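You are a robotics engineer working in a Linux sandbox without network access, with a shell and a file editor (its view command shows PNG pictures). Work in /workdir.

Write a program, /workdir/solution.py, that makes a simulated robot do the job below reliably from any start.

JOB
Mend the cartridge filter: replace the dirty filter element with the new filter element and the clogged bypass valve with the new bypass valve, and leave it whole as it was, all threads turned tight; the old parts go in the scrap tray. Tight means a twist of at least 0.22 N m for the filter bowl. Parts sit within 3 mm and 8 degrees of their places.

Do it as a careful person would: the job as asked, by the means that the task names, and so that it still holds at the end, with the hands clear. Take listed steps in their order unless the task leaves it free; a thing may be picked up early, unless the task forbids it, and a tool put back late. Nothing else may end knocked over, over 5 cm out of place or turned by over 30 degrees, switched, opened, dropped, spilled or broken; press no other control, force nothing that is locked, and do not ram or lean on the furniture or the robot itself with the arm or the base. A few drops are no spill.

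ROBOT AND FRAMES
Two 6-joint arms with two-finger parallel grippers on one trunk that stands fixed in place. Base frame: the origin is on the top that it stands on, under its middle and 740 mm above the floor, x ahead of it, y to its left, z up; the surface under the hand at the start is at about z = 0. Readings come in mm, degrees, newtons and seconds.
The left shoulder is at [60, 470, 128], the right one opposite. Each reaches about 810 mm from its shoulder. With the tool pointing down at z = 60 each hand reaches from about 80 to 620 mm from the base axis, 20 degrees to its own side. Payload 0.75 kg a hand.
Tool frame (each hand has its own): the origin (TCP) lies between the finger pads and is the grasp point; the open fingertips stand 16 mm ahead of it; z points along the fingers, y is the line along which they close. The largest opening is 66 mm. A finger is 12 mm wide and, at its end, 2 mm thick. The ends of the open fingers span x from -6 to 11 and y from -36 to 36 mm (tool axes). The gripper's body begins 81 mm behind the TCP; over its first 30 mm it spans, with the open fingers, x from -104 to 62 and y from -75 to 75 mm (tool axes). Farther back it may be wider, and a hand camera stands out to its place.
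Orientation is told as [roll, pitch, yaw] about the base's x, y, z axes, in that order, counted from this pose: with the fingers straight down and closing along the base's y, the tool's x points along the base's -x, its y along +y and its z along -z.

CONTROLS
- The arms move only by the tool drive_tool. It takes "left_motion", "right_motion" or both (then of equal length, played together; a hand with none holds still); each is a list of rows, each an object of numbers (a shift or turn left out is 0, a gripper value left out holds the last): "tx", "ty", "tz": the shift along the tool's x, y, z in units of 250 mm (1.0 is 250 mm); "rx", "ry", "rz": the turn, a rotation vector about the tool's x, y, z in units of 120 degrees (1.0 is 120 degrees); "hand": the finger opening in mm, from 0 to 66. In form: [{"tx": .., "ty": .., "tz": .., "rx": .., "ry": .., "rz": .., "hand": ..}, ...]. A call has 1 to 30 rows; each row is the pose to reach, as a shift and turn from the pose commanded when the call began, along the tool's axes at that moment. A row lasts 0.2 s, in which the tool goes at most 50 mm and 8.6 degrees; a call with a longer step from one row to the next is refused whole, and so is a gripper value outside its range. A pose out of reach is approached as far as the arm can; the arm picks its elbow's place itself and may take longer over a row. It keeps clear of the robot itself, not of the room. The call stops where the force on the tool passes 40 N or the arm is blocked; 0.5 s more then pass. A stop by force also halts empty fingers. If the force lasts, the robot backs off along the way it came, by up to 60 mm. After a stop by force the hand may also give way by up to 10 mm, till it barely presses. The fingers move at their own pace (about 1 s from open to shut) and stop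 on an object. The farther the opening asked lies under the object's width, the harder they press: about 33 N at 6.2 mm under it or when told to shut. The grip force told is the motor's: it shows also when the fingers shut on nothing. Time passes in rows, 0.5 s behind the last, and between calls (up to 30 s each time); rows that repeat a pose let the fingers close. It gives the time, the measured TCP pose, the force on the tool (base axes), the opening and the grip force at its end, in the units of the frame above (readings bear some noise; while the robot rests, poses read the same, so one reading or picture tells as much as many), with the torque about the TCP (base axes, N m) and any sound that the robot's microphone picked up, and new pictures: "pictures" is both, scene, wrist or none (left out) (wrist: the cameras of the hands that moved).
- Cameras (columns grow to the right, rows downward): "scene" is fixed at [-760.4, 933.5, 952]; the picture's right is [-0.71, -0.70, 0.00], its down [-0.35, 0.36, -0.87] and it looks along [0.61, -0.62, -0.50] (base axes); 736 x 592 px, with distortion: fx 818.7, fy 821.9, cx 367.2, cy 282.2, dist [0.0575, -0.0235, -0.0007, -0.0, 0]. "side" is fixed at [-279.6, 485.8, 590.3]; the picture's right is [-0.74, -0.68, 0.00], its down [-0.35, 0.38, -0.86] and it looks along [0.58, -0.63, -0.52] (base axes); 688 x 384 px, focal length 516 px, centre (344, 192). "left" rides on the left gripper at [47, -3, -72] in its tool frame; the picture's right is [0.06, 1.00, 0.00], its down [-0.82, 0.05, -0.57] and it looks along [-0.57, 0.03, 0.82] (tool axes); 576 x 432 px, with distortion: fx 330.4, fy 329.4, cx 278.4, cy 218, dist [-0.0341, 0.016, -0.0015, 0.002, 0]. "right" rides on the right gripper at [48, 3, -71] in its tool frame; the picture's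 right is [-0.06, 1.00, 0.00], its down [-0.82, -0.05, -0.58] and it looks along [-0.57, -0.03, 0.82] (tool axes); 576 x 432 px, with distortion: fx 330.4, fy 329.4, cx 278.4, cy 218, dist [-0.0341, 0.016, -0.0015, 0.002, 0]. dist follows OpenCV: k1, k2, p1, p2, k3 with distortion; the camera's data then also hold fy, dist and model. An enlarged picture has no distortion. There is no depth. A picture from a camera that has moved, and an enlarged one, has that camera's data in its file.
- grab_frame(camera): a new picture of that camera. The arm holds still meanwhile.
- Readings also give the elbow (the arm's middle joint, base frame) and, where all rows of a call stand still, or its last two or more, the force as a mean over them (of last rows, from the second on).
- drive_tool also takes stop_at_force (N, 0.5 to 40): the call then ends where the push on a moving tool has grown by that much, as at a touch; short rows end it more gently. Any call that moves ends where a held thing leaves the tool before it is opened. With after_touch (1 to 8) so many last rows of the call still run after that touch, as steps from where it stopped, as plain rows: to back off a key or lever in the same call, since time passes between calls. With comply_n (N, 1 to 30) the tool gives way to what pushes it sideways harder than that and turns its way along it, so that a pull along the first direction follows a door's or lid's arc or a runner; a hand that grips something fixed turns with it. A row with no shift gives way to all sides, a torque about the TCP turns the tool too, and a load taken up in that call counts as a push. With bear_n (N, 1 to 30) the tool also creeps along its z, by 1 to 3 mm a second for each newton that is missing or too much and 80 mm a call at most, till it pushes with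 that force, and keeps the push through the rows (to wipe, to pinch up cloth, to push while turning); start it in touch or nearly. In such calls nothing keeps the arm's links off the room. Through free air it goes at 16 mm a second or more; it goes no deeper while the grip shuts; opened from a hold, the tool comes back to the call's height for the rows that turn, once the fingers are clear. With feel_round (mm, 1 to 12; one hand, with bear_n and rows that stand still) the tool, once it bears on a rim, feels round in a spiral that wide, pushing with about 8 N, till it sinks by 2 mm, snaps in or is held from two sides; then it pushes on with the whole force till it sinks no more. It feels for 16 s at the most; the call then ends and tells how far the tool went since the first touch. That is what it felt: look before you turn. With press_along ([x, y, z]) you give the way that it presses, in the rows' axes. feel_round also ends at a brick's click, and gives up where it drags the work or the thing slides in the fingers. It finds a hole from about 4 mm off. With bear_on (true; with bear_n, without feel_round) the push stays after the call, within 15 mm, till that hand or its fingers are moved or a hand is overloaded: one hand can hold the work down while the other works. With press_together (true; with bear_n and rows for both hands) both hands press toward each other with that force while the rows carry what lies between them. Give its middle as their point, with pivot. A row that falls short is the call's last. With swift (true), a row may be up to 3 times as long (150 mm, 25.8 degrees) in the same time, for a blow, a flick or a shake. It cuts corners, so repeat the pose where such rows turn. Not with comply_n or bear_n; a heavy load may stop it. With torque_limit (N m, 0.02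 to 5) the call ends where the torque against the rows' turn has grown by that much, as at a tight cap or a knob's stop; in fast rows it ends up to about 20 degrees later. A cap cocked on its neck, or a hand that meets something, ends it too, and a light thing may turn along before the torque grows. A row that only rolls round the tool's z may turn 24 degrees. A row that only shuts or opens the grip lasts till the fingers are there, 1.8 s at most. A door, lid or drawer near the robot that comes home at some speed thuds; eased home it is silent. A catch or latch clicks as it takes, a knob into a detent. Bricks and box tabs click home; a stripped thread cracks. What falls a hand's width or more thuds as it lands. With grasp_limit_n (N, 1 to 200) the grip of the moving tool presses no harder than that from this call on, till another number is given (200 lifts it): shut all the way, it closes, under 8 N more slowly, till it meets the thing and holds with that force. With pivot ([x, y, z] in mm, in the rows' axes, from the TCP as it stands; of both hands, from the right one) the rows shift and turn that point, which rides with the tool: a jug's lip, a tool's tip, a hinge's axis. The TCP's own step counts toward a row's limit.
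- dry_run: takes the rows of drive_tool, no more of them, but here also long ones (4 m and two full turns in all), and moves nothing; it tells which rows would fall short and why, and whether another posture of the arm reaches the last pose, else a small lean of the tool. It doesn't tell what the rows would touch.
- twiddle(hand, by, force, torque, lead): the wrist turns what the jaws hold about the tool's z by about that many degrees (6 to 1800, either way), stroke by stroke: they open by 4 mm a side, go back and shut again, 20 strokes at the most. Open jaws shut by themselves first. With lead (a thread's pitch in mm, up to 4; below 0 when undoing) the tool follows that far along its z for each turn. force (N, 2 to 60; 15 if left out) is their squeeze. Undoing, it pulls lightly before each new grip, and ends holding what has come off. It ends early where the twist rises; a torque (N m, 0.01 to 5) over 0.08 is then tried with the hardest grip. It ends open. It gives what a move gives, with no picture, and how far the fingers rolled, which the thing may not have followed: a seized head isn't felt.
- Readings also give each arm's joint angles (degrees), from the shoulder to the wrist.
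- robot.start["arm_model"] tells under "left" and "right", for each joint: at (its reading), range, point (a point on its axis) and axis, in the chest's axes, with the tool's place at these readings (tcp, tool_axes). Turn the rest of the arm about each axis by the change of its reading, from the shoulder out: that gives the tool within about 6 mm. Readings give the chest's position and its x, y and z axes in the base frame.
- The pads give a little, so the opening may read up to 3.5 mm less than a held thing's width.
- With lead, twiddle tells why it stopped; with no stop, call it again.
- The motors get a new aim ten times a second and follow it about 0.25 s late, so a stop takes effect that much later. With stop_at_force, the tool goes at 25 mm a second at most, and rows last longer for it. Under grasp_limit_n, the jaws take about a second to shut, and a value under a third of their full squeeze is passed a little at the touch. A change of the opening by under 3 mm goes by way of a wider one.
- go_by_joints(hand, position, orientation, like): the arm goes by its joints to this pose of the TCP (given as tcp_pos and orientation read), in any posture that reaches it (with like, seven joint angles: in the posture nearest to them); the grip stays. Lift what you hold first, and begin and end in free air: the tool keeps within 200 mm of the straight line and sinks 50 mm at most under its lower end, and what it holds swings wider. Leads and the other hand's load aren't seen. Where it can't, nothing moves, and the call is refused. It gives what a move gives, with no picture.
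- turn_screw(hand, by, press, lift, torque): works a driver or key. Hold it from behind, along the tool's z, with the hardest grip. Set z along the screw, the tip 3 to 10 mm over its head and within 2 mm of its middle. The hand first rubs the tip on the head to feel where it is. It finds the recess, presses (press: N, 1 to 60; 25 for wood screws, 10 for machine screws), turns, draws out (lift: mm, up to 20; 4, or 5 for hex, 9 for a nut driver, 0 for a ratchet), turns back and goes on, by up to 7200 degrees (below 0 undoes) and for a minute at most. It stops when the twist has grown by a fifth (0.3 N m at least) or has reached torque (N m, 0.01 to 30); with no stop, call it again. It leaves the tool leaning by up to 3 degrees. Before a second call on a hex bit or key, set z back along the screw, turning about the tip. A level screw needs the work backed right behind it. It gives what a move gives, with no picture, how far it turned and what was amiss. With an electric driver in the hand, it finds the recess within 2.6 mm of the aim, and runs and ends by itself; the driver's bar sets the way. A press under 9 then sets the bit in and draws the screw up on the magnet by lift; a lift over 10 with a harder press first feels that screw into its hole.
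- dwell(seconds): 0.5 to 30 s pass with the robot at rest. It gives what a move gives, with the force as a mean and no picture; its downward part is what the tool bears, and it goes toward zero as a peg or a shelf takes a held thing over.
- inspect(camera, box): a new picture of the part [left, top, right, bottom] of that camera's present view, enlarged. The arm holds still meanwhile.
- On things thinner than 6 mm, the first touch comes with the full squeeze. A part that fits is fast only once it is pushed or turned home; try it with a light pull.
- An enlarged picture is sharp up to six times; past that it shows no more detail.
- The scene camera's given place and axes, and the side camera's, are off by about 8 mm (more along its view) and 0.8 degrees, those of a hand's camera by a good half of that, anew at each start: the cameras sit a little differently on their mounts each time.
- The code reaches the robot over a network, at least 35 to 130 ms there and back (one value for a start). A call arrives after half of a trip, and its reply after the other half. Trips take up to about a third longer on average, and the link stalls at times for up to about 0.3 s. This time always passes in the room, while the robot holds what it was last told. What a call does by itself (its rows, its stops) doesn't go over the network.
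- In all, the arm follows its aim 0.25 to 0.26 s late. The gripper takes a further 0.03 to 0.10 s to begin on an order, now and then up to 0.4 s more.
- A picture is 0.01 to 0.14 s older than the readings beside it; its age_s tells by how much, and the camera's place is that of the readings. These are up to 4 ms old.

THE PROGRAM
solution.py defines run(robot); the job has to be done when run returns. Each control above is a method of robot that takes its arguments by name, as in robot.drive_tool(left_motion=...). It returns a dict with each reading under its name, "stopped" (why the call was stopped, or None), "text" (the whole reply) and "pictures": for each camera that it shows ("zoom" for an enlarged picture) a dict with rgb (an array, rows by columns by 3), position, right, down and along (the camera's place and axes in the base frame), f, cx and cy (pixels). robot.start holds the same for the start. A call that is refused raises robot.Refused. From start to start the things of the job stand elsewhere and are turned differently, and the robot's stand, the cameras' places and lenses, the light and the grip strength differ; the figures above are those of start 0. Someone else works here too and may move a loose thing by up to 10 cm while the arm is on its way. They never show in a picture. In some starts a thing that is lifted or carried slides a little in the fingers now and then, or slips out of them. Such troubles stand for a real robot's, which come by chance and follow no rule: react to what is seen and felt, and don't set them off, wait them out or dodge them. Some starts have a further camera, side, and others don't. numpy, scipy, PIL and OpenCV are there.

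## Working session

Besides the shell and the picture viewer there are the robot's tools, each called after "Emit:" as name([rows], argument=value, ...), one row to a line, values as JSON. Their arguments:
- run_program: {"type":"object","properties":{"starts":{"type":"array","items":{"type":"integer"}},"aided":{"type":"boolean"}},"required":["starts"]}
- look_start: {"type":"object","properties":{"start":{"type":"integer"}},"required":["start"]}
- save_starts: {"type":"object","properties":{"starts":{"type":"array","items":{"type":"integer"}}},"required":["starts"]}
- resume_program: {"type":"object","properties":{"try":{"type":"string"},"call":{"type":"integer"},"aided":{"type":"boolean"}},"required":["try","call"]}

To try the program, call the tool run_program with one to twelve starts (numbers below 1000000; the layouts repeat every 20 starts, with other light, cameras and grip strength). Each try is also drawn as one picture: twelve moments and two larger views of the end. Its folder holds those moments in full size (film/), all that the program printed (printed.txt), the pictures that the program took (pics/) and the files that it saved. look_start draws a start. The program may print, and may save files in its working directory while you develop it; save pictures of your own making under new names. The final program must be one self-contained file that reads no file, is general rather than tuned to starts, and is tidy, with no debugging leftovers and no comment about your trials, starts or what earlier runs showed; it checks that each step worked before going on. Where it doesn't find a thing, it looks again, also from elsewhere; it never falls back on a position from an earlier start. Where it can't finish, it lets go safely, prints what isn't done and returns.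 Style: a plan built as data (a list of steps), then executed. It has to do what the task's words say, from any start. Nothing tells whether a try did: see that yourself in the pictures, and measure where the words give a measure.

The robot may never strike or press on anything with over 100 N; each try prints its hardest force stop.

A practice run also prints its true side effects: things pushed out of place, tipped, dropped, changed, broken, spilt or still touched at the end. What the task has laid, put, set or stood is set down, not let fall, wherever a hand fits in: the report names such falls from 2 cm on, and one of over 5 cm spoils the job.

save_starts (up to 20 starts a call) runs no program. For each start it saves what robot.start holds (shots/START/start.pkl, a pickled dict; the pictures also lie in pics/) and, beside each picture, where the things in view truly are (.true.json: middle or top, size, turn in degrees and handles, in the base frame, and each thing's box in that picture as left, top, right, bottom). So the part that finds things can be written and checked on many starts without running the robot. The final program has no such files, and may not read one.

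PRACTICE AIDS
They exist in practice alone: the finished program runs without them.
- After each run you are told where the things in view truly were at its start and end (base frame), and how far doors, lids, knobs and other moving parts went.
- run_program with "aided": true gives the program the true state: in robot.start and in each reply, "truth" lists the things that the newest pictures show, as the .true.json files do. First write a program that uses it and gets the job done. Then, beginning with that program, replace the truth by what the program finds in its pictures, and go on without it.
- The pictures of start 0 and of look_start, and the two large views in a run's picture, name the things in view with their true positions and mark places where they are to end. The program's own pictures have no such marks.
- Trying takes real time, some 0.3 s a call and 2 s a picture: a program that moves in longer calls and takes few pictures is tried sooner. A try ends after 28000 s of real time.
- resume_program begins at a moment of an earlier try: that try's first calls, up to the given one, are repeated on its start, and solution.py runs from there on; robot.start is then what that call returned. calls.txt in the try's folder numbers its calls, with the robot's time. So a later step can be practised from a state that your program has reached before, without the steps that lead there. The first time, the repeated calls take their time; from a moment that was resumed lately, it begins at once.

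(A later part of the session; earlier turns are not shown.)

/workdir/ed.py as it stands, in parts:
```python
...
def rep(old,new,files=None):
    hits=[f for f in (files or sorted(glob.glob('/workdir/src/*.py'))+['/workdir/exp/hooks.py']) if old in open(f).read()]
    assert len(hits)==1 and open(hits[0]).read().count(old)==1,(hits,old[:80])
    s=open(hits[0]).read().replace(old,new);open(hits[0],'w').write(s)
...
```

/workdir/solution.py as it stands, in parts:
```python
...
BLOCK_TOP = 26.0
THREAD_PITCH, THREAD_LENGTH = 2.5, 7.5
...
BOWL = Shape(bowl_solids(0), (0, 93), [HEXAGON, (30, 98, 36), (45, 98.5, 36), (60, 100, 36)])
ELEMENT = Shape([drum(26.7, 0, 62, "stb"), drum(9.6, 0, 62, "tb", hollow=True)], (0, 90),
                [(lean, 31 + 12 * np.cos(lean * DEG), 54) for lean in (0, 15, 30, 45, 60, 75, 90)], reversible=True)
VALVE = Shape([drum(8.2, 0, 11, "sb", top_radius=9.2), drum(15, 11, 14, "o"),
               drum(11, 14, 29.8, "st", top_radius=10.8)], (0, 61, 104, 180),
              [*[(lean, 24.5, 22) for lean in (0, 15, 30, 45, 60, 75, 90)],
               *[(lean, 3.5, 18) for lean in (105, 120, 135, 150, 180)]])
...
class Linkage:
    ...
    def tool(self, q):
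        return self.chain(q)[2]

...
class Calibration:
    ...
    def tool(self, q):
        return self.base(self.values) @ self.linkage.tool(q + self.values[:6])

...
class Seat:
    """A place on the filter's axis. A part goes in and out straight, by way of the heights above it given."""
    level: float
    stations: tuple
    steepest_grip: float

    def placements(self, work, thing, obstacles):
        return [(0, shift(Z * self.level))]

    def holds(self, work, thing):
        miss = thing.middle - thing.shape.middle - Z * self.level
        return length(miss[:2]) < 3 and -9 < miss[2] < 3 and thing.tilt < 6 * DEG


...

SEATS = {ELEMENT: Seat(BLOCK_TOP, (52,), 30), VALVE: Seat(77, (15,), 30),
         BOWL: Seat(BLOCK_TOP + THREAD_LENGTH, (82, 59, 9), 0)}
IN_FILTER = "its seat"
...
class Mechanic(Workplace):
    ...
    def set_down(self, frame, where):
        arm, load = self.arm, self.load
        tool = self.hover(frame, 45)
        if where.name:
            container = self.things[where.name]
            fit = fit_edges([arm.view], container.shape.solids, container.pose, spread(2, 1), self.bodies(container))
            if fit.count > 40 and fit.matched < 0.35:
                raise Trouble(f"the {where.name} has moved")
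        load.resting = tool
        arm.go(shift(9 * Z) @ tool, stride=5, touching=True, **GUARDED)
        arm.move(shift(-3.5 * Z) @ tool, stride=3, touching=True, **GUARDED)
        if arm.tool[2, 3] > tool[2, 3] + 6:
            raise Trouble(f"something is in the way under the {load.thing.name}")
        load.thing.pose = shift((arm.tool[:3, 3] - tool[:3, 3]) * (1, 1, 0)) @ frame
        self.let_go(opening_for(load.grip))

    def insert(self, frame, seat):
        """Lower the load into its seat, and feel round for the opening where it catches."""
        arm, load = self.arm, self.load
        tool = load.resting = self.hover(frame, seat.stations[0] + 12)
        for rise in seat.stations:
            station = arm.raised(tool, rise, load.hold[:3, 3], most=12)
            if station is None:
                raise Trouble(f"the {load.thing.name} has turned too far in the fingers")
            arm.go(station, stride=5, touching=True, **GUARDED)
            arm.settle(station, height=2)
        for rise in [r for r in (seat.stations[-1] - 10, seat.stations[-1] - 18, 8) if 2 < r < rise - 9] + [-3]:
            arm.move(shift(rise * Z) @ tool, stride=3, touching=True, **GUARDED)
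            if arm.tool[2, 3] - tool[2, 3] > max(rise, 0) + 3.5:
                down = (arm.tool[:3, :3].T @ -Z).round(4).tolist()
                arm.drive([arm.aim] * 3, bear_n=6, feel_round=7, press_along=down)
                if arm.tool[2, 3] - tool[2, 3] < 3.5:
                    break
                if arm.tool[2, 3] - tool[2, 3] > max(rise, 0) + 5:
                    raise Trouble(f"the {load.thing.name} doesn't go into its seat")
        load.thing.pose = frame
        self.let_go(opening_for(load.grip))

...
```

```bash
cd /workdir && cat src/40_arm.py src/50_bench.py
```

```text
# ---------------------------------------------------------------------------
# The arms. All poses outside Linkage are in the filter's frame: its origin is
# on the bench under the filter's axis.
# ---------------------------------------------------------------------------

SIDES = ("left", "right")


class Trouble(Exception):
    """A step did not work out."""


class OutOfSight(Trouble):
    """A place can't be looked at."""


class Linkage:
    """An arm as its motors know it: waist, shoulder, elbow, forearm roll, wrist pitch, wrist roll."""

    LOW = np.array([-150, -70, 24, -100, 18, -140]) * DEG
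    HIGH = np.array([150, 76, 150, 100, 119, 140]) * DEG
    SLACK = np.array([5, 2, 12, 10, 5, 35]) * DEG

    def __init__(self, model, chest):
        points = np.array(model["point"]) + chest
        tool = pose(np.array(model["tool_axes"]).T, model["tcp"] + chest)
        self.shoulder = points[1]
        self.upper, self.fore = length(points[3] - points[1]), length(points[5] - points[3])
        self.hand = length(tool[:3, 3] - points[5])

    def chain(self, q):
        """Elbow, wrist and tool pose."""
        turn = spin(Z * q[0]) @ spin(Y * q[1])
        elbow = self.shoulder + turn[:, 2] * self.upper
        turn = turn @ spin(Y * q[2])
        wrist = elbow + turn[:, 2] * self.fore
        turn = turn @ spin(Z * q[3]) @ spin(Y * q[4]) @ spin(Z * q[5])
        return elbow, wrist, pose(turn, wrist + turn[:, 2] * self.hand)

    def tool(self, q):
        return self.chain(q)[2]

    def joints(self, tool):
        """Joint angles for a pose; out of reach, the elbow comes out straight."""
        wrist = tool[:3, 3] - tool[:3, 2] * self.hand - self.shoulder
        cosine = (wrist @ wrist - self.upper ** 2 - self.fore ** 2) / (2 * self.upper * self.fore)
        elbow = np.arccos(np.clip(cosine, -1, 1))
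        waist = np.arctan2(wrist[1], wrist[0])
        shoulder = (np.arctan2(np.hypot(*wrist[:2]), wrist[2])
                    - np.arctan2(self.fore * np.sin(elbow), self.upper + self.fore * np.cos(elbow)))
        rest = (spin(Z * waist) @ spin(Y * (shoulder + elbow))).T @ tool[:3, :3]
        return np.array([waist, shoulder, elbow, np.arctan2(rest[1, 2], rest[0, 2]),
                         np.arccos(np.clip(rest[2, 2], -1, 1)), np.arctan2(rest[2, 1], -rest[2, 0])])

    def allows(self, q, passing=False):
        """Whether the joints are in range, and the hand's camera box stays off the forearm."""
        high = self.HIGH - np.eye(6)[4] * 18 * DEG * max(0, -np.cos(q[5]))
        return bool(np.all((q > self.LOW - passing * self.SLACK) & (q < high + passing * self.SLACK)))


def told_tool(reading, side):
    turn = Rotation.from_euler("xyz", reading[f"{side}_orientation"], degrees=True).as_matrix()
    return pose(turn @ POINTING_DOWN, reading[f"{side}_tcp_pos"])


class Calibration:
    """Where one arm's hand and camera truly are, learnt from pictures of the fingers and the filter.

    The unknowns: six joint offsets, the shoulder's pose, and the camera's seat on the hand.
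    """

    DOUBT = np.r_[np.array([0.1, 1, 1, 5, 2.5, 5]) * DEG, 25, 25, 4, np.array([0.5, 0.5, 4]) * DEG,
                  5, 5, 5, np.full(3, 0.4 * DEG)]
    SCATTER = spread(0.3, 0.08)

    def __init__(self, linkage, told_mount):
        self.linkage, self.told_mount = linkage, told_mount
        self.stand = np.eye(4)
        self.values = np.zeros(len(self.DOUBT))
        self.covariance = np.diag(self.DOUBT ** 2)
        self.sightings, self.knows_fingers = [], False

    def base(self, values):
        shoulder = self.linkage.shoulder
        return self.stand @ shift(shoulder) @ nudge(values[6:12]) @ shift(-shoulder)

    def mount(self, values):
        return self.told_mount @ nudge(values[12:])

    def camera(self, q, values):
        return self.base(values) @ self.linkage.tool(q + values[:6]) @ self.mount(values)

    def tool(self, q):
        return self.base(self.values) @ self.linkage.tool(q + self.values[:6])

    def joints(self, tool):
        return self.linkage.joints(inverse(self.base(self.values)) @ tool) - self.values[:6]

    def doubt(self, q):
        """The covariance of the filter's pose as the camera would see it at these joints."""
        camera = self.camera(q, self.values)
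        _, gain = slopes(lambda v: offset(np.eye(4), camera @ inverse(self.camera(q, v))), self.values)
        return gain @ self.covariance @ gain.T + self.SCATTER

    def learn(self, camera, view, fit):
        """Add a sighting. camera(values) is the camera's pose in the frame of the thing seen."""
        damping = np.linalg.inv(np.linalg.cholesky(np.eye(6) + fit.gain @ self.SCATTER @ fit.gain.T))
        seen = inverse(view.pose) @ fit.pose
        self.sightings.append(lambda v: damping @ (fit.gain @ offset(seen, inverse(camera(v))) + fit.misfit))
        for _ in range(3):
            normal, pull = np.diag(self.DOUBT ** -2), self.values / self.DOUBT ** 2
            for sighting in self.sightings:
                misfit, gain = slopes(sighting, self.values)
                weight = 1 if sighting is self.sightings[-1] else 1 / (1 + misfit @ misfit / 25)
                normal, pull = normal + weight * gain.T @ gain, pull + weight * gain.T @ misfit
            self.covariance = np.linalg.inv(normal)
            self.values = self.values - self.covariance @ pull


class Link:
    """The robot, and its newest readings."""

    def __init__(self, robot):
        self.robot, self.reading = robot, dict(robot.start)

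    def call(self, control, **arguments):
        try:
            reply = getattr(self.robot, control)(**arguments)
        except self.robot.Refused as refusal:
            raise Trouble(f"{control} was refused: {refusal}") from refusal
        self.reading.update(reply)
        return reply


class Arm:
    """Moves one hand along straight lines to true poses, making up for the joints' friction."""

    DEAD_BAND = np.array([0.15, 0.58, 0.27, 0.12, 0.2, 0.1]) * DEG

    def __init__(self, link, side):
        start = link.robot.start
        self.link, self.side = link, side
        self.linkage = Linkage(start["arm_model"][side], np.array(start["chest position"]))
        self.view = View(start["pictures"][side])
        self.model = Calibration(self.linkage, inverse(told_tool(start, side)) @ self.view.told)
        self.aim, self.aim_doubt = self.q - self.sag(self.q), 25.0
        self.bench_tones = []

    @staticmethod
    def sag(q):
        forearm = np.sin(q[1] + q[2])
        return np.array([0, np.sin(q[1]) + 0.6 * forearm, 0.45 * forearm, 0, 0, 0]) * DEG

    def read(self, name):
        return np.array(self.link.reading[f"{self.side}_{name}"])

    @property
    def q(self):
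        return self.linkage.joints(told_tool(self.link.reading, self.side))

    @property
    def tool(self):
        return self.model.tool(self.q)

    @property
    def gap(self):
        return float(self.read("finger_gap"))

    def reaches(self, tool):
        return self.linkage.allows(self.model.joints(tool))

    def raised(self, tool, rise, pivot=np.zeros(3), most=30):
        """The pose moved up, and leant toward the shoulder about a point of the tool as far as the reach demands."""
        tool = shift(Z * rise) @ tool
        pivot = carry(tool, pivot)
        axis = unit(np.cross(Z, carry(self.model.stand, self.linkage.shoulder) - pivot))
        leant = turned_about(pivot, np.arange(0, most + 1, 2)[:, None] * DEG * axis) @ tool
        return next(filter(self.reaches, leant), None)

    @property
    def rest(self):
        """A high pose in front of the shoulder, out of the other arm's way."""
        return self.model.stand @ pose(POINTING_DOWN, self.linkage.shoulder * (1, 0.95, 0) + (200, 0, 295))

    def line(self, start, end, stride):
        """Joint angles at even steps along a straight line."""
        step = offset(start, end)
        shares = np.linspace(0, 1, int(length(step[:3]) / stride) + 2)[1:]
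        return [self.model.joints(start @ nudge(share * step)) for share in shares]

    def arc(self, first, last):
        """Even steps from one set of joint angles to another, each short enough for a row."""
        count = 1
        while True:
            path = np.linspace(first, last, count + 1)
            tools = [self.linkage.tool(q) for q in path]
            steps = [offset(a, b) for a, b in zip(tools, tools[1:])]
            longest = max(max(length(step[:3]) / 25, length(step[3:]) / (6.5 * DEG)) for step in steps)
            if longest <= 1:
                return list(path[1:])
            count = int(count * longest) + 1

    def drive(self, aims, hand=None, **options):
        """Send joint aims as rows, and keep track of the commanded pose. Gives the reason of a stop, or None."""
        start = self.linkage.tool(self.aim)
        steps = [offset(start, self.linkage.tool(aim)) / np.repeat([250, 120 * DEG], 3) for aim in aims[:30]]
        rows = [dict(zip(("tx", "ty", "tz", "rx", "ry", "rz"), step.round(7).tolist())) for step in steps]
        if hand is not None:
            rows[0]["hand"] = float(hand)
        stopped = self.link.call("drive_tool", **{f"{self.side}_motion": rows}, **options)["stopped"]
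        if stopped or "bear_n" in options:
            self.aim, self.aim_doubt = self.q, 25.0
            return stopped
        self.aim = aims[len(rows) - 1]
        return self.drive(aims[30:], **options) if aims[30:] else None

    def follow(self, path, touching=False, **options):
        """Drive through joint angles. Each joint's aim leads it by its dead band, in the way that it turns."""
        previous = self.q
        lead, aims = self.aim + self.sag(previous) - previous, []
        self.aim_doubt += 0.15 + (length((path[-1] - previous)[:5]) / (6 * DEG)) ** 2
        for q in path:
            lead = np.clip(np.clip(lead, -self.DEAD_BAND, self.DEAD_BAND) + 10 * (q - previous),
                           -self.DEAD_BAND, self.DEAD_BAND)
            aims.append(q + lead - self.sag(q))
            previous = q
        stopped = self.drive(aims, **options)
        if not stopped and not touching:
            self.aim_doubt /= self.aim_doubt + 1
            self.aim = self.aim + self.aim_doubt * np.clip(self.q - previous, -1.5 * DEG, 1.5 * DEG)
        return stopped

    def move(self, *tools, stride=np.inf, **options):
        """Go through the poses and ease into the last: straight, in steps of `stride`, or else by the joints."""
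        corners = [self.q] + [q for a, b in zip([self.tool, *tools], tools) for q in self.line(a, b, stride)]
        path = [self.q] + [q for first, last in zip(corners, corners[1:]) for q in self.arc(first, last)]
        ending = [path[-1] + share * (path[-2] - path[-1]) for share in (0.4, 0.1, 0, 0)]
        return self.follow(path[1:-1] + ending, **options)

    def settle(self, tool, across=0.7, height=1.2, tries=6):
        """Correct the hand's pose in free air until it is read within the tolerances."""
        push = self.read("wrist_force")[2]
        for _ in range(tries):
            miss = tool[:3, 3] - self.tool[:3, 3]
            if (length(miss[:2]) < across and abs(miss[2]) < height) or self.read("wrist_force")[2] > push + 14:
                break
            self.move(tool)

    def go(self, *tools, **options):
        """Move, and check that the hand got there."""
        for way in (tools, tools[-1:]):
            stopped = self.move(*way, **options)
            miss = offset(self.tool, tools[-1])
            if stopped or length(miss[:3]) > 30:
                break
            if length(miss[:3]) < 12 and length(miss[3:]) < 5 * DEG:
                return
        raise Trouble(stopped or f"the {self.side} hand fell short")

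    def grip(self, opening, **options):
        """Set the fingers, with the arm slack where it stands."""
        self.drive([self.q - self.sag(self.q)], **options)
        self.drive([self.aim], opening, **options)

    def roll(self, angle, step=20 * DEG, **options):
        turns = np.linspace(0, angle, int(abs(angle) / step) + 2)[1:]
        return self.drive([self.aim + np.r_[np.zeros(5), turn] for turn in turns], **options)

    def place_view(self, view, q, gap=None):
        view.pose = self.model.camera(q, self.model.values)
        view.blockers = [(finger_shape(gap or self.gap), self.model.tool(q))]

    def picture(self):
        """A view from the hand's camera, and the joint angles at which it was taken."""
        view = View(self.link.call("grab_frame", camera=self.side)["pictures"][self.side])
        q = self.linkage.joints(view.told @ inverse(self.model.told_mount))
        self.place_view(view, q)
        self.bench_tones += [tone for tone in [view.commonest_tone()] if tone is not None]
        view.bench_tone = np.median(self.bench_tones or view.tones.reshape(-1, 3), 0)
        self.view = view
        return view, q

    def find_fingers(self):
        """Learn the camera's seat on the hand from the fingers' outlines."""
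        view = copy.copy(self.picture()[0])
        view.pose, view.blockers = self.model.told_mount, []
        fingers = finger_shape(self.gap)
        start = best_trial(view, fingers, np.eye(4), np.array([shift(s) for s in lattice((14, 1), (14, 1), (16, 2))]))
        fit = fit_edges([view], fingers, start, spread(3, 0.5))
        if fit.matched > 0.7:
            self.model.learn(self.model.mount, view, fit)
            self.model.knows_fingers = True


# ---------------------------------------------------------------------------
# The bench as a map of heights
# ---------------------------------------------------------------------------

CELL = 2.0
EXTENT = np.array([480, 720])
GROUND = lattice((EXTENT[0], CELL), (EXTENT[1], CELL), (0, 1)).reshape(EXTENT[0] + 1, EXTENT[1] + 1, 3)


def cells_of(points):
    index = ((points[..., :2] + EXTENT) / CELL).round().astype(int).clip(0, EXTENT)
    return index[..., 0], index[..., 1]


def heights_of(bodies):
    heights = np.zeros(GROUND.shape[:2], np.float32)
    for solids, frame in bodies:
        for solid in solids:
            if not solid.hollow:
                box = tuple(slice(index.min(), index.max() + 1) for index in cells_of(carry(frame, solid.corners)))
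                heights[box] = np.maximum(heights[box], solid.roof(frame, GROUND[box][..., :2]))
    return heights


def depth_in(mask):
    """Each cell's distance from the edge of a region."""
    return CELL * cv2.distanceTransform(mask.astype(np.uint8), cv2.DIST_L2, 5).clip(0, 1000)


def without_specks(mask, radius):
    return cv2.morphologyEx(mask.astype(np.uint8), cv2.MORPH_OPEN, disc(radius)) > 0


class Bench:
    """Where the bench was seen bare. Everything else that is no known thing counts as a heap."""

    def __init__(self):
        self.votes = np.zeros(GROUND.shape[:2], int)

    def note(self, view):
        votes = without_specks(view.shows("bench"), 2).astype(int) - view.shows("pale")
        votes[[0, -1]] = votes[:, [0, -1]] = 0
        steep = np.linalg.norm(GROUND - view.eye, axis=2) < 1.6 * view.eye[2]
        self.votes += steep * votes[view.pixels_of(GROUND)]

    def explain(self, solids, frame):
        """The ground under and round a known thing holds nothing else."""
        near = depth_in(heights_of([(solids, frame)]) == 0) < 12
        self.votes[near] = np.maximum(self.votes[near], 100)

    def doubt(self, place, radius):
        self.votes[np.linalg.norm((GROUND - place)[..., :2], axis=2) < radius] = 0

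    def heaps(self):
        depth = depth_in(without_specks(~without_specks(self.votes > 0, 2), 5))
        return np.where(depth > 0, np.minimum(15 + 1.5 * np.minimum(depth, 200), 250), 0).astype(np.float32)


class Obstacles:
    MARGINS = np.array([1, 4, 8, 14, 20, 30])

    def __init__(self, heights):
        self.heights = heights
        self.grown = np.stack([cv2.dilate(heights, disc(max(1, m / CELL))) + m for m in self.MARGINS], -1)

    def room(self, tool, points):
        """The clearance of each of a tool's points. Those far back from the fingertips count as larger."""
        placed = carry(tool, points)
        passed = (placed[:, 2:] > self.grown[cells_of(placed)]).sum(1)
        return np.r_[-5, self.MARGINS][passed] - np.clip(-points[:, 2] / 10, 0, 7)

    def spots(self, level, radius, dislike):
        """Costs and places of flat spots at a level, with room for a thing of this radius."""
        space = depth_in(abs(self.heights - level) < 1.5)
        cost = np.where(space > radius + 6, 30 / np.clip(space - radius, 6, 60) + dislike, np.inf)
        while np.isfinite(cost.min()):
            cell = np.unravel_index(cost.argmin(), cost.shape)
            yield cost[cell], GROUND[cell] + Z * level
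            cost[np.linalg.norm(GROUND - GROUND[cell], axis=2) < (25 if level else 70)] = np.inf
```

```bash
cd /workdir && cat src/30_vision.py src/35_things.py; cat mk.sh exp/dev.py exp/hooks.py sm.py
```

```text
# ---------------------------------------------------------------------------
# Pictures, and fitting a shape's edges to them
# ---------------------------------------------------------------------------

GREY = np.array([0.19, 0.13, 0])  # a neutral surface's tone, counted from the green bench's
COLOURS = {  # ranges of hue (degrees), of saturation, and of lightness against the bench
    "bench": ((190, 240), (0.13, 0.34), (-1.3, 0.3)),
    "green": ((190, 240), (0.34, 9), (-9, 9)),
    "yellow": ((245, 285), (0.3, 9), (-0.1, 9)),
    "amber": ((275, 302), (0.4, 9), (-9, -0.1)),
    "brown": ((275, 325), (0.2, 9), (-9, -0.3)),
    "tan": ((260, 335), (0.08, 0.35), (-9, 9)),
    "orange": ((302, 337), (0.3, 9), (-9, 9)),
    "red": ((339, 360), (0.25, 9), (-9, 9)),
    "grey": ((0, 360), (0, 0.13), (-9, -0.1)),
    "pale": ((0, 360), (0, 0.13), (-0.1, 9)),
    "dark": ((0, 360), (0, 9), (-9, -1.1)),
    "black": ((0, 360), (0, 9), (-9, -1.6)),
}


class View:
    """A picture without distortion, its camera's pose, and what of the robot blocks it."""

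    def __init__(self, picture):
        rgb = np.ascontiguousarray(picture["rgb"])
        self.f = picture["f"]
        self.centre = cx, cy = np.array([picture["cx"], picture["cy"]]) - 0.5
        if "dist" in picture:
            lens, ideal = (np.array([[self.f, 0, cx], [0, fy, cy], [0, 0, 1]]) for fy in (picture["fy"], self.f))
            rgb = cv2.undistort(rgb, lens, np.array(picture["dist"], float), None, ideal)
        self.rgb = rgb
        self.size = np.array(rgb.shape[1::-1])
        axes = np.c_[picture["right"], picture["down"], picture["along"]]
        self.pose = self.told = pose(Rotation.from_matrix(axes).as_matrix(), picture["position"])
        self.blockers, self.bench_tone = [], None

    @property
    def eye(self):
        return self.pose[:3, 3]

    def project(self, points):
        local = carry(inverse(self.pose), points)
        return self.centre + self.f * local[..., :2] / np.maximum(local[..., 2:], 1)

    def holds(self, pixels, border=5):
        return np.all((pixels > border) & (pixels < self.size - 1 - border), axis=-1)

    def sees(self, points, others=(), margin=1.5):
        return self.holds(self.project(points)) & ~hidden(points, self.eye, [*self.blockers, *others], margin)

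    def edges_of(self, solids, frame, others=(), gap_px=2.5):
        """Points on the shape's visible edges, in its own frame, and the edges' normals in the picture."""
        points, along = edge_samples(solids, carry(inverse(frame), self.eye), gap_px / self.f)
        keep = self.sees(carry(frame, points), others)
        points, along = points[keep], along[keep]
        run = self.project(carry(frame, points + 0.1 * along)) - self.project(carry(frame, points))
        return points, unit(run)[:, ::-1] * (1, -1)

    def nearest_edges(self, pixels, normals, reach):
        """Where the picture has an edge along each normal, and how clear it is (0 to 1)."""
        steps = np.arange(-reach - 3, reach + 3.01, 0.5)
        line = pixels[:, None] + steps[:, None] * normals[:, None]
        beside = (normals[:, ::-1] * (1, -1))[:, None]
        image = self.rgb.astype(np.float32)
        profile = sum(sample(image, line + k * beside) for k in (-1, 0, 1)) / 3
        slope = np.linalg.norm(gaussian_filter1d(profile, 1.2, axis=1, order=1), axis=2)
        strength = np.minimum(8 * slope / (gaussian_filter1d(profile.max(2), 4, axis=1) + 25), 1)
        strength *= (slope > np.roll(slope, 1, 1)) & (slope >= np.roll(slope, -1, 1)) & (abs(steps) <= reach)
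        row = np.arange(len(pixels))
        best = np.clip((strength * np.exp(-(steps / reach) ** 2)).argmax(1), 1, len(steps) - 2)
        before, peak, after = (slope[row, best + k] for k in (-1, 0, 1))
        away = steps[best] + 0.25 * np.clip((after - before) / np.maximum(2 * peak - before - after, 1e-6), -1, 1)
        return pixels + away[:, None] * normals, np.clip((strength[row, best] - 0.15) / 0.85, 0, 1)

    @cached_property
    def edge_maps(self):
        """How much each pixel is an edge, for each of eight directions of the normal."""
        image = np.log(blur(self.rgb, 1.0) + 20)
        dx, dy = cv2.Sobel(image, -1, 1, 0), cv2.Sobel(image, -1, 0, 1)
        maps = [np.linalg.norm(dx * float(np.cos(a)) + dy * float(np.sin(a)), axis=2) for a in np.arange(8) * np.pi / 8]
        maps = np.array([blur((maps[k] - maps[k - 4]) / (maps[k] + maps[k - 4] + 0.5), 2.0) for k in range(8)])
        maps[:, :4] = maps[:, -4:] = maps[:, :, :4] = maps[:, :, -4:] = 0
        return maps.astype(np.float16)

    @cached_property
    def tones(self):
        """Each pixel's logarithms of red over green, blue over green, and green."""
        red, green, blue = cv2.split(np.log(blur(self.rgb, 1.0) + 6))
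        return np.dstack([red - green, blue - green, green])

    def commonest_tone(self):
        """The tone of the largest plain, greenish surface in view."""
        tones = self.tones[::3, ::3].reshape(-1, 3)
        tones = tones[(tones[:, 2] > 4) & (tones[:, 2] < 5.4) & (tones[:, 0] + tones[:, 1] < -0.17)]
        if len(tones) < 500:
            return None
        alike = np.linalg.norm(tones[:, :2] - tones[::len(tones) // 100, None, :2], axis=2) < 0.06
        return np.median(tones[alike[alike.sum(1).argmax()]], 0)

    def shows(self, *colours):
        """Which pixels have one of the named colours."""
        red, blue, light = cv2.split(self.tones - np.float32(self.bench_tone + GREY))
        measures = np.dstack([*cv2.cartToPolar(red, blue, angleInDegrees=True)[::-1], light])
        ranges = [np.transpose(COLOURS[colour]).astype(float) for colour in colours]
        return np.any([cv2.inRange(measures, tuple(low), tuple(high)) for low, high in ranges], 0)

    def pixels_of(self, points):
        """Rows and columns of the pixels that show the points."""
        pixels = self.project(points).round().astype(int).clip(0, self.size - 1)
        return pixels[..., 1], pixels[..., 0]

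    def cover(self, bodies, margin_px):
        """Which pixels the bodies cover, with a margin."""
        image = np.zeros(self.rgb.shape[:2], np.uint8)
        for solids, frame in bodies:
            for solid in solids:
                corners = self.project(carry(frame, solid.corners)).round().astype(np.int32)
                cv2.fillConvexPoly(image, cv2.convexHull(corners), 1)
        return cv2.dilate(image, disc(margin_px)) > 0

    def support(self, solids, frame, trials, others=(), mask=None):
        """How well the picture's edges, and a mask of the shape's colours, bear out poses near `frame`."""
        points, normals = self.edges_of(solids, frame, others, gap_px=5)
        if len(points) < 6:
            return np.zeros(len(trials))
        points, normals = points[::len(points) // 80 + 1], normals[::len(points) // 80 + 1]

        def pixels(local):
            return self.pixels_of(local @ trials[:, :3, :3].transpose(0, 2, 1) + trials[:, None, :3, 3])
        direction = np.round(np.arctan2(normals[:, 1], normals[:, 0]) * 8 / np.pi).astype(int) % 8
        result = self.edge_maps[(direction, *pixels(points))].mean(-1, dtype=float)
        if mask is not None:
            result += 0.3 * mask[pixels(points + 3 * unit(points.mean(0) - points))].mean(-1)
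        return result


def disc(radius):
    return cv2.getStructuringElement(cv2.MORPH_ELLIPSE, (2 * round(radius) + 1,) * 2)


def blur(image, sigma):
    return cv2.GaussianBlur(image.astype(np.float32), (0, 0), sigma)


def sample(image, pixels):
    pixels = pixels.astype(np.float32)
    return cv2.remap(image, pixels[..., 0], pixels[..., 1], cv2.INTER_LINEAR, borderMode=cv2.BORDER_REPLICATE)


def spread(mm, degrees):
    """The covariance of a pose with these standard deviations."""
    return np.diag(np.r_[np.broadcast_to(mm, 3), np.broadcast_to(degrees, 3) * DEG] ** 2)


@dataclass
class Fit:
    """A fitted pose. The edges' misfit at pose @ nudge(x) is gain @ x + misfit."""
    pose: np.ndarray
    matched: float = 0.0  # the share of the edges that was found
    sharpness: float = 0.0  # the same, by how clear and exact they are
    count: int = 0
    gain: np.ndarray = None
    misfit: np.ndarray = None


def fit_edges(views, solids, expected, covariance, others=(), reaches=(6, 4, 3, 2, 2), start=None):
    """Refine a shape's pose until its edges lie on those of the pictures."""
    result = Fit(expected if start is None else start)
    stiffness = np.linalg.inv(covariance)
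    for reach in reaches:
        frame, found = result.pose, []
        for view in views:
            points, normals = view.edges_of(solids, frame, others)
            if len(points):
                pixels, clarity = view.nearest_edges(view.project(carry(frame, points)), normals, reach)
                tolerance = np.maximum(1, 0.7 * view.f / np.linalg.norm(carry(frame, points) - view.eye, axis=1))
                found.append((clarity, tolerance, *slopes(
                    lambda x: ((view.project(carry(frame @ nudge(x), points)) - pixels) * normals).sum(1),
                    np.zeros(6))))
        if sum(len(f[0]) for f in found) < 12:
            return Fit(frame)
        clarity, tolerance, misfit, gain = map(np.concatenate, zip(*found))
        step = np.zeros(6)
        for _ in range(5):
            weight = np.sqrt(clarity) / (1 + (4 * (misfit + gain @ step) / reach) ** 2) / max(1, reach / 3)
            rows = gain * weight[:, None]
            step = -np.linalg.solve(rows.T @ rows + stiffness,
                                    rows.T @ (weight * misfit) + stiffness @ offset(expected, frame))
        misfit = misfit + gain @ step
        summary = np.linalg.qr(np.c_[rows, weight * misfit], mode="r")[:6]
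        matched = float(np.mean((abs(misfit) < tolerance) & (clarity > 0.05)))
        sharpness = float(np.mean(clarity ** 0.3 * np.exp(-0.5 * misfit ** 2)))
        result = Fit(frame @ nudge(step), matched, sharpness, len(misfit), summary[:, :6], summary[:, 6])
    return result


def best_trial(view, solids, frame, trials, others=()):
    """Of many poses near `frame`, the one whose edges the picture supports best."""
    return trials[view.support(solids, frame, trials, others).argmax()]


# ---------------------------------------------------------------------------
# Things, and finding them in pictures
# ---------------------------------------------------------------------------

@dataclass(eq=False)
class Thing:
    """Something on the bench, and its pose as last seen."""
    name: str
    shape: Shape
    telltales: list
    other_colours: list
    pose: np.ndarray = None

    @property
    def middle(self):
        return carry(self.pose, self.shape.middle)

    @property
    def tilt(self):
        tilt = tilt_of(self.pose)
        return min(tilt, np.pi - tilt) if self.shape.reversible else tilt


def likely_places(thing, views, others, places):
    """The places (on a grid, each at the height of what lies there) that show a patch of the thing's colour."""
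    shape = thing.shape
    probes = places + Z * min(shape.middle[2], 30)
    votes, voters = np.zeros(len(places)), np.ones(len(places))
    for view in views:
        size = 0.125 * shape.radius * view.f / view.eye[2]
        patches = cv2.resize(view.shows(*thing.telltales).astype(np.float32), None, None, 0.25, 0.25, cv2.INTER_AREA)
        patches = cv2.resize(blur(patches, size) - 0.8 * blur(patches, 2 * size), tuple(view.size))
        seen = view.holds(view.project(probes))
        seen[seen] = view.sees(probes[seen], others, margin=4)
        votes += seen * patches[view.pixels_of(probes)]
        voters += seen
    votes /= voters
    least = max(0.005, 0.1 * votes.max())
    while votes.max() > least:
        place = places[votes.argmax()]
        votes[np.linalg.norm((places - place)[:, :2], axis=1) < 1.3 * shape.radius] = 0
        yield place


def trial_poses(thing, views, others, place):
    """The thing's best pose near a place for each attitude, the best of them first."""
    shape = thing.shape
    span = min(shape.radius, 45)
    lifts = np.arange(0, place[2] + 8, 4) if shape.round else [0]
    moves = np.array([shift((x, y, z)) for x, y in lattice(*[(span, min(span / 8, 3.5))] * 2) for z in lifts])
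    masks = [blur(view.shows(*thing.telltales, *thing.other_colours), 1.5) for view in views]
    results = []
    for attitude in shape.attitudes(15 if shape.round else 6):
        frame = shape.resting(place * (1, 1, 0), *attitude)
        support = sum(view.support(shape.solids, shift(Z * lifts[-1]) @ frame, moves @ frame, others, mask)
                      for view, mask in zip(views, masks))
        results.append((support.max(), moves[support.argmax()] @ frame))
    return [frame for _, frame in sorted(results, key=lambda result: -result[0])]


def likeness(thing, view, frame, others):
    """How much one picture looks like the thing in about this pose, from 0 to 1; None if it is out of sight."""
    solids, distance = thing.shape.solids, length(view.eye - frame[:3, 3])
    fit = fit_edges([view], solids, frame, spread(0.5, 0.3), others, (3, 2))
    if fit.count < 0.8 * thing.shape.radius * view.f / distance:
        return None
    inside = carry(fit.pose, np.vstack([s.middle + share * (s.corners - s.middle)
                                        for s in solids if s.lines for share in (0.6, 0.85)]))
    inside = inside[view.sees(inside, others, margin=0)]
    coloured = view.shows(*thing.telltales, *thing.other_colours)[view.pixels_of(inside)].sum() / max(len(inside), 1)
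    body = [(solids, fit.pose)]
    border = view.cover(body, 6) & ~view.cover([*body, *others, *view.blockers], 3)
    spilt = view.shows(*thing.telltales)[border].sum() / max(border.sum(), 1)
    return fit.matched * min(1.0, coloured / 0.7) * (1 - spilt) * min(1.0, 420 / distance)


def refine(thing, views, frame, others):
    """Fit a pose to the pictures. Gives its likeness and the pose."""
    shape = thing.shape
    doubt = spread(5, (6, 6, 0.01 if shape.round else 4))
    frame = fit_edges(views, shape.solids, frame, doubt, others).pose
    scores = [score for score in (likeness(thing, view, frame, others) for view in views) if score is not None]
    return sum(scores) / max(len(scores), min(len(views), 2)), frame


def seen_hold(shape, view, tool, hold, others):
    """A held part's pose in the tool frame, as a picture shows it. It may have slid down or, less likely, turned."""
    starts = [(abs(slide) / 400, shift(-slide * Z) @ tool @ hold) for slide in range(-2, 19, 2)]
    slides = np.array([shift(slide) for slide in lattice((10, 1), (0, 1), (15, 1))])
    for turned in turned_about(PINCH, lattice((0, 1), (40, 4), (0, 1)) * DEG) @ hold:
        starts.append((0.17, best_trial(view, shape.solids, tool @ turned, tool @ slides @ turned, others)))
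    best = (0.2, tool @ hold)
    for doubt, start in starts:
        fit = fit_edges([view], shape.solids, start, spread((2, 0.3, 2), (0.3, 0.6, 0.01)), others)
        best = max(best, (fit.sharpness * fit.count / (fit.count + 20) - doubt, fit.pose), key=lambda r: r[0])
    expected, seen = (carry(frame, shape.middle) for frame in (tool @ hold, best[1]))
    sight = unit(expected - view.eye)
    unsure_depth = np.clip((seen - expected) @ sight, -1, 1) * (length(seen - expected) < 4)
    return inverse(tool) @ shift(-unsure_depth * sight) @ best[1]


def candidates(thing, views, others, places, count):
    """Likenesses and poses of what looks like the thing in the pictures, the best first."""
    results = []
    for place in itertools.islice(likely_places(thing, views, others, places), count):
        around = place + thing.shape.middle + 0.6 * thing.shape.radius * lattice((1, 1), (1, 1), (0, 1))
        shown = {view: view.sees(around, others).mean() for view in views}
        best = sorted((v for v in views if shown[v] > 0.3), key=lambda v: length(v.eye - place) / shown[v] ** 2)[:3]
        if best:
            trials = trial_poses(thing, best, others, place)[:4 if thing.shape.round else 2]
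            results.append(max((refine(thing, best, frame, others) for frame in trials), key=lambda r: r[0]))
    return sorted(results, key=lambda result: -result[0])


#!/bin/bash
cat src/*.py exp/dev.py exp/hooks.py "$@" > solution.py; python3 -c "
import ast;ast.parse(open('solution.py').read())"
# ---- dev harness: records all replies ----
import pickle,time as _time,traceback,sys
_LOG=[];_TXT=open('dbg.txt','w') if not globals().get('REPLAY') else sys.stdout
np.set_printoptions(precision=1,suppress=True,linewidth=220)
def dbg(*a): print(f'[{len(_LOG)-1}]',*[round(x,2) if isinstance(x,float) else x for x in a],file=_TXT,flush=True)
def _pack(r):
    d={k:v for k,v in r.items() if k!='pictures'}
    d['pictures']={c:{k:(v if k!='rgb' else cv2.imencode('.png',v[...,::-1])[1]) for k,v in p.items()} for c,p in r.get('pictures',{}).items()}
    return d
class Rec:
    def __init__(s,r): s._r=r;s.start=r.start;s.Refused=r.Refused;_LOG.append(('start',{},_pack(r.start)))
    def __getattr__(s,n):
        def f(**k):
            r=getattr(s._r,n)(**k);_LOG.append((n,k,_pack(r)))
            t=[l for l in r['text'].split('\n') if not l.startswith(('left_','right_','time','chest','left joints','right joints')) and 'of its own' not in l and 'stops so far' not in l and 'every row is in reach' not in l and l]
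            if (t and n!='grab_frame') or r['stopped']: dbg('  >>',n,r['stopped'],t)
            return r
        return f
def dump(): pickle.dump(_LOG,open('log.pkl','wb'))
def ps(T): return f'{T[:3,3]} z{(T[:3,2]*57.3)[:2]}'
# ---- dev hooks ----
_M=[None]
def _true(m,name):
    if 'truth' not in m.arm.link.robot.start: return None
    if not hasattr(m,'_B'): m._B=next(np.array(t['centre'])*[1,1,0] for t in m.arm.link.robot.start['truth'] if t['name']=='filter bowl')
    for t in m.arm.link.reading.get('truth',[]):
        if t['name']==name and 'centre' in t: return np.array(t['centre'])-m._B,t['tilt']
def _cmp(m,th,f=None):
    f=th.pose if f is None else f
    if f is None: return 'None'
    c=carry(f,th.shape.middle);t=_true(m,th.name)
    return f'{c} tilt {tilt_of(f)/DEG:.0f}'+(f' ERR {c-t[0]} truetilt {t[1]}' if t else '')
def _wrap(cls,name,before=None,after=None):
    g=isinstance(cls,dict);f=cls[name] if g else getattr(cls,name)
    def w(*a,**k):
        if before: before(*a,**k)
        r=f(*a,**k)
        if after: after(r,*a,**k)
        return r
    cls.__setitem__(name,w) if g else setattr(cls,name,w)
_ti=Trouble.__init__
def _tr(s,*a): _ti(s,*a);dbg('TROUBLE',str(a[0])[:110],[f.name for f in traceback.extract_stack()[-8:-1] if f.name!='w'])
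Trouble.__init__=_tr
_sc=[]
_wrap(globals(),'refine',None,lambda r,*a:_sc.append(round(float(r[0]),2)))
_lk=[]
_wrap(globals(),'likeness',None,lambda r,*a:_lk.append(r))
def _ex(r,m,th,*a,**k): dbg('examine',th.name,m.arm.side,bool(r),_sc[:1],'best',max(_sc,default=0),_cmp(m,th))
_wrap(Workplace,'examine',lambda *a,**k:_sc.clear(),_ex)
_wrap(Workplace,'search',None,lambda r,m,th,*a:dbg('  search',th.name,[f'{s:.2f} {carry(f,th.shape.middle).round()} {tilt_of(f)/DEG:.0f}' for s,f in r[:2]]))
_wrap(Mechanic,'next_leg',None,lambda r,m,th,g:dbg('leg',th.name,r[0].side,r[1][0],r[2] is not None and ps(r[2]),'->',ps(r[3]),type(r[4]).__name__,r[4].level))
_wrap(Mechanic,'pinch',None,lambda r,m,th,g:dbg('  pinch',ps(m.arm.tool),m.arm.gap,'seen',_lk[-1],m.arm.read('wrist_force')))
def _h0(m): m._h=m.load.hold
_wrap(Mechanic,'check_hold',_h0,lambda r,m:dbg('  hold',offset(m._h,m.load.hold)/[1,1,1,DEG,DEG,DEG],_cmp(m,m.load.thing,m.arm.tool@m.load.hold),'was',_cmp(m,m.load.thing,m.arm.tool@m._h).split('ERR')[-1]))
_wrap(Mechanic,'let_go',lambda m,o:dbg('  let_go',ps(m.arm.tool),m.arm.read('wrist_force'),'Mz',float(m.arm.read('moment')[2]),m.arm.gap))
_wrap(Mechanic,'stroke',None,lambda r,m,*a,**k:dbg('  stroke',float(r[0]),bool(r[1]),float(m.arm.read('moment')[2]),m.arm.read('wrist_force'),ps(m.arm.tool)))
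_T0=_time.time()
def _at(m,act,*a): _M[0]=m;dbg('STEP',act.__name__,a[:1],'t',m.arm.link.reading['time'],'real',round(_time.time()-_T0))
_wrap(globals(),'attempt',_at)
_run=run
def run(robot):
    try: _run(Rec(robot))
    except Exception: dbg(traceback.format_exc()[-1500:]);print('CRASH')
    finally:
        if not globals().get('REPLAY'):
            dump();m=_M[0];cv2.imwrite('map.png',np.sqrt(m.obstacles().heights.clip(0,250)*260).astype(np.uint8)[::-1,::-1])
# short summary of the last n runs: only the unusual lines
import sys,glob,os,re
n=int(sys.argv[1]) if len(sys.argv)>1 else 1
def nums(s): return [float(x) for x in re.findall(r'-?\d+\.?\d*',s)]
for d in sorted(glob.glob('runs/*_start*'),key=lambda d:(d.split('_')[0],os.path.getmtime(d)))[-n:]:
    if not os.path.exists(d+'/dbg.txt'): continue
    print('==',d);L=open(d+'/dbg.txt').read().split('\n');out=[];step=''
    for l in L:
        l=re.sub(r' +',' ',l).replace('[ ','[').replace('. ',' ').replace('.]',']').replace(' filter','').replace(' bypass','').replace("'",'');w=l.split(' ')+['','']
        e=[nums(x) for x in re.findall(r'ERR \[(.*?)\]',l)];big=any(max(map(abs,x))>2.4 for x in e);show=True
        if w[1]=='STEP': step=w[2];show=step=='stand_clear'
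        elif w[1]=='search': show=step not in('find_filter','survey') or (nums(l)+[0])[1]<0.75
        elif w[1]=='examine': show=big or 'False' in l or nums(l.split('best')[1])[0]<0.68 or 'tilt 0' not in l
        elif w[1]=='leg': show=('Surface 0' in l and 'bowl' not in l) or abs(nums(l)[1])>15
        elif w[1]=='pinch': x=nums(l.split('seen')[1]);show=('None' in l or x[0]<0.6 or max(map(abs,x[1:]))>15)
        elif w[1]=='hold': show=big or max(map(abs,nums(l)[1:7]))>3
        elif w[1]=='let_go': show=step=='tighten' or max(map(abs,nums(l)[6:9]))>20
        elif w[1]=='stroke': show=max(map(abs,nums(l)[3:6]))>15
        elif w[1]=='>>': show=not(step=='tighten' and 'torque' in l) and 'left the tool' not in l;l=l if 'sank' not in l else w[0]+' sank'
        l=re.sub(r'(<module>, |run, |attempt, |; the commanded pose is now the measured one)','',l)
        if show and l: out.append(l[:int(os.environ.get('W',170))])
    m=int(os.environ.get('M',25));print('\n'.join(out if len(out)<=m else out[:m-3]+['...']+out[-3:]))
```

```bash
cd /workdir && cat ed.py && cat > /tmp/e.py <<'EOF'
import sys; sys.path.insert(0,'/workdir')
from ed import *
rep('''    """A place on the filter's axis. A part goes in and out straight, by way of the heights above it given."""
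    level: float
    stations: tuple
    steepest_grip: float
''','''    """A place on the filter's axis, where a part goes in and out straight."""
    level: float
    stations: tuple  # heights above the place at which the part is lined up
    captive: float  # below this height the part can't fall off
    steepest_grip: float
''')
rep('''SEATS = {ELEMENT: Seat(BLOCK_TOP, (52,), 30), VALVE: Seat(77, (15,), 30),
         BOWL: Seat(BLOCK_TOP + THREAD_LENGTH, (82, 59, 9), 0)}''','''SEATS = {ELEMENT: Seat(BLOCK_TOP, (52,), 14, 30), VALVE: Seat(77, (15,), 5, 30),
         BOWL: Seat(BLOCK_TOP + THREAD_LENGTH, (82, 59, 9), 12, 0)}''')
rep('''                if arm.tool[2, 3] - tool[2, 3] < 3.5:
                    break
                if arm.tool[2, 3] - tool[2, 3] > max(rise, 0) + 5:''','''                if arm.tool[2, 3] - tool[2, 3] < seat.captive:
                    break
                if arm.tool[2, 3] - tool[2, 3] > rise + 5:''')
rep("if arm.tool[2, 3] > tool[2, 3] + 6:","if arm.tool[2, 3] > tool[2, 3] + 14:")
EOF
python3 /tmp/e.py && ./mk.sh && wc -l solution.py
```

```text
import glob
def rep(old,new,files=None):
    hits=[f for f in (files or sorted(glob.glob('/workdir/src/*.py'))+['/workdir/exp/hooks.py']) if old in open(f).read()]
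    assert len(hits)==1 and open(hits[0]).read().count(old)==1,(hits,old[:80])
    s=open(hits[0]).read().replace(old,new);open(hits[0],'w').write(s)
def repdef(name,new,file):
    import ast
    f=glob.glob(f'/workdir/src/{file}*')[0];s=open(f).read();L=s.split('\n')
    n=[x for x in ast.walk(ast.parse(s)) if isinstance(x,(ast.FunctionDef,ast.ClassDef)) and x.name==name];assert len(n)==1,(name,len(n))
    a=min([n[0].lineno]+[d.lineno for d in n[0].decorator_list])
    L[a-1:n[0].end_lineno+(0 if new.strip() else 1)]=new.strip('\n').split('\n') if new.strip() else [];open(f,'w').write('\n'.join(L))
1728 solution.py
```

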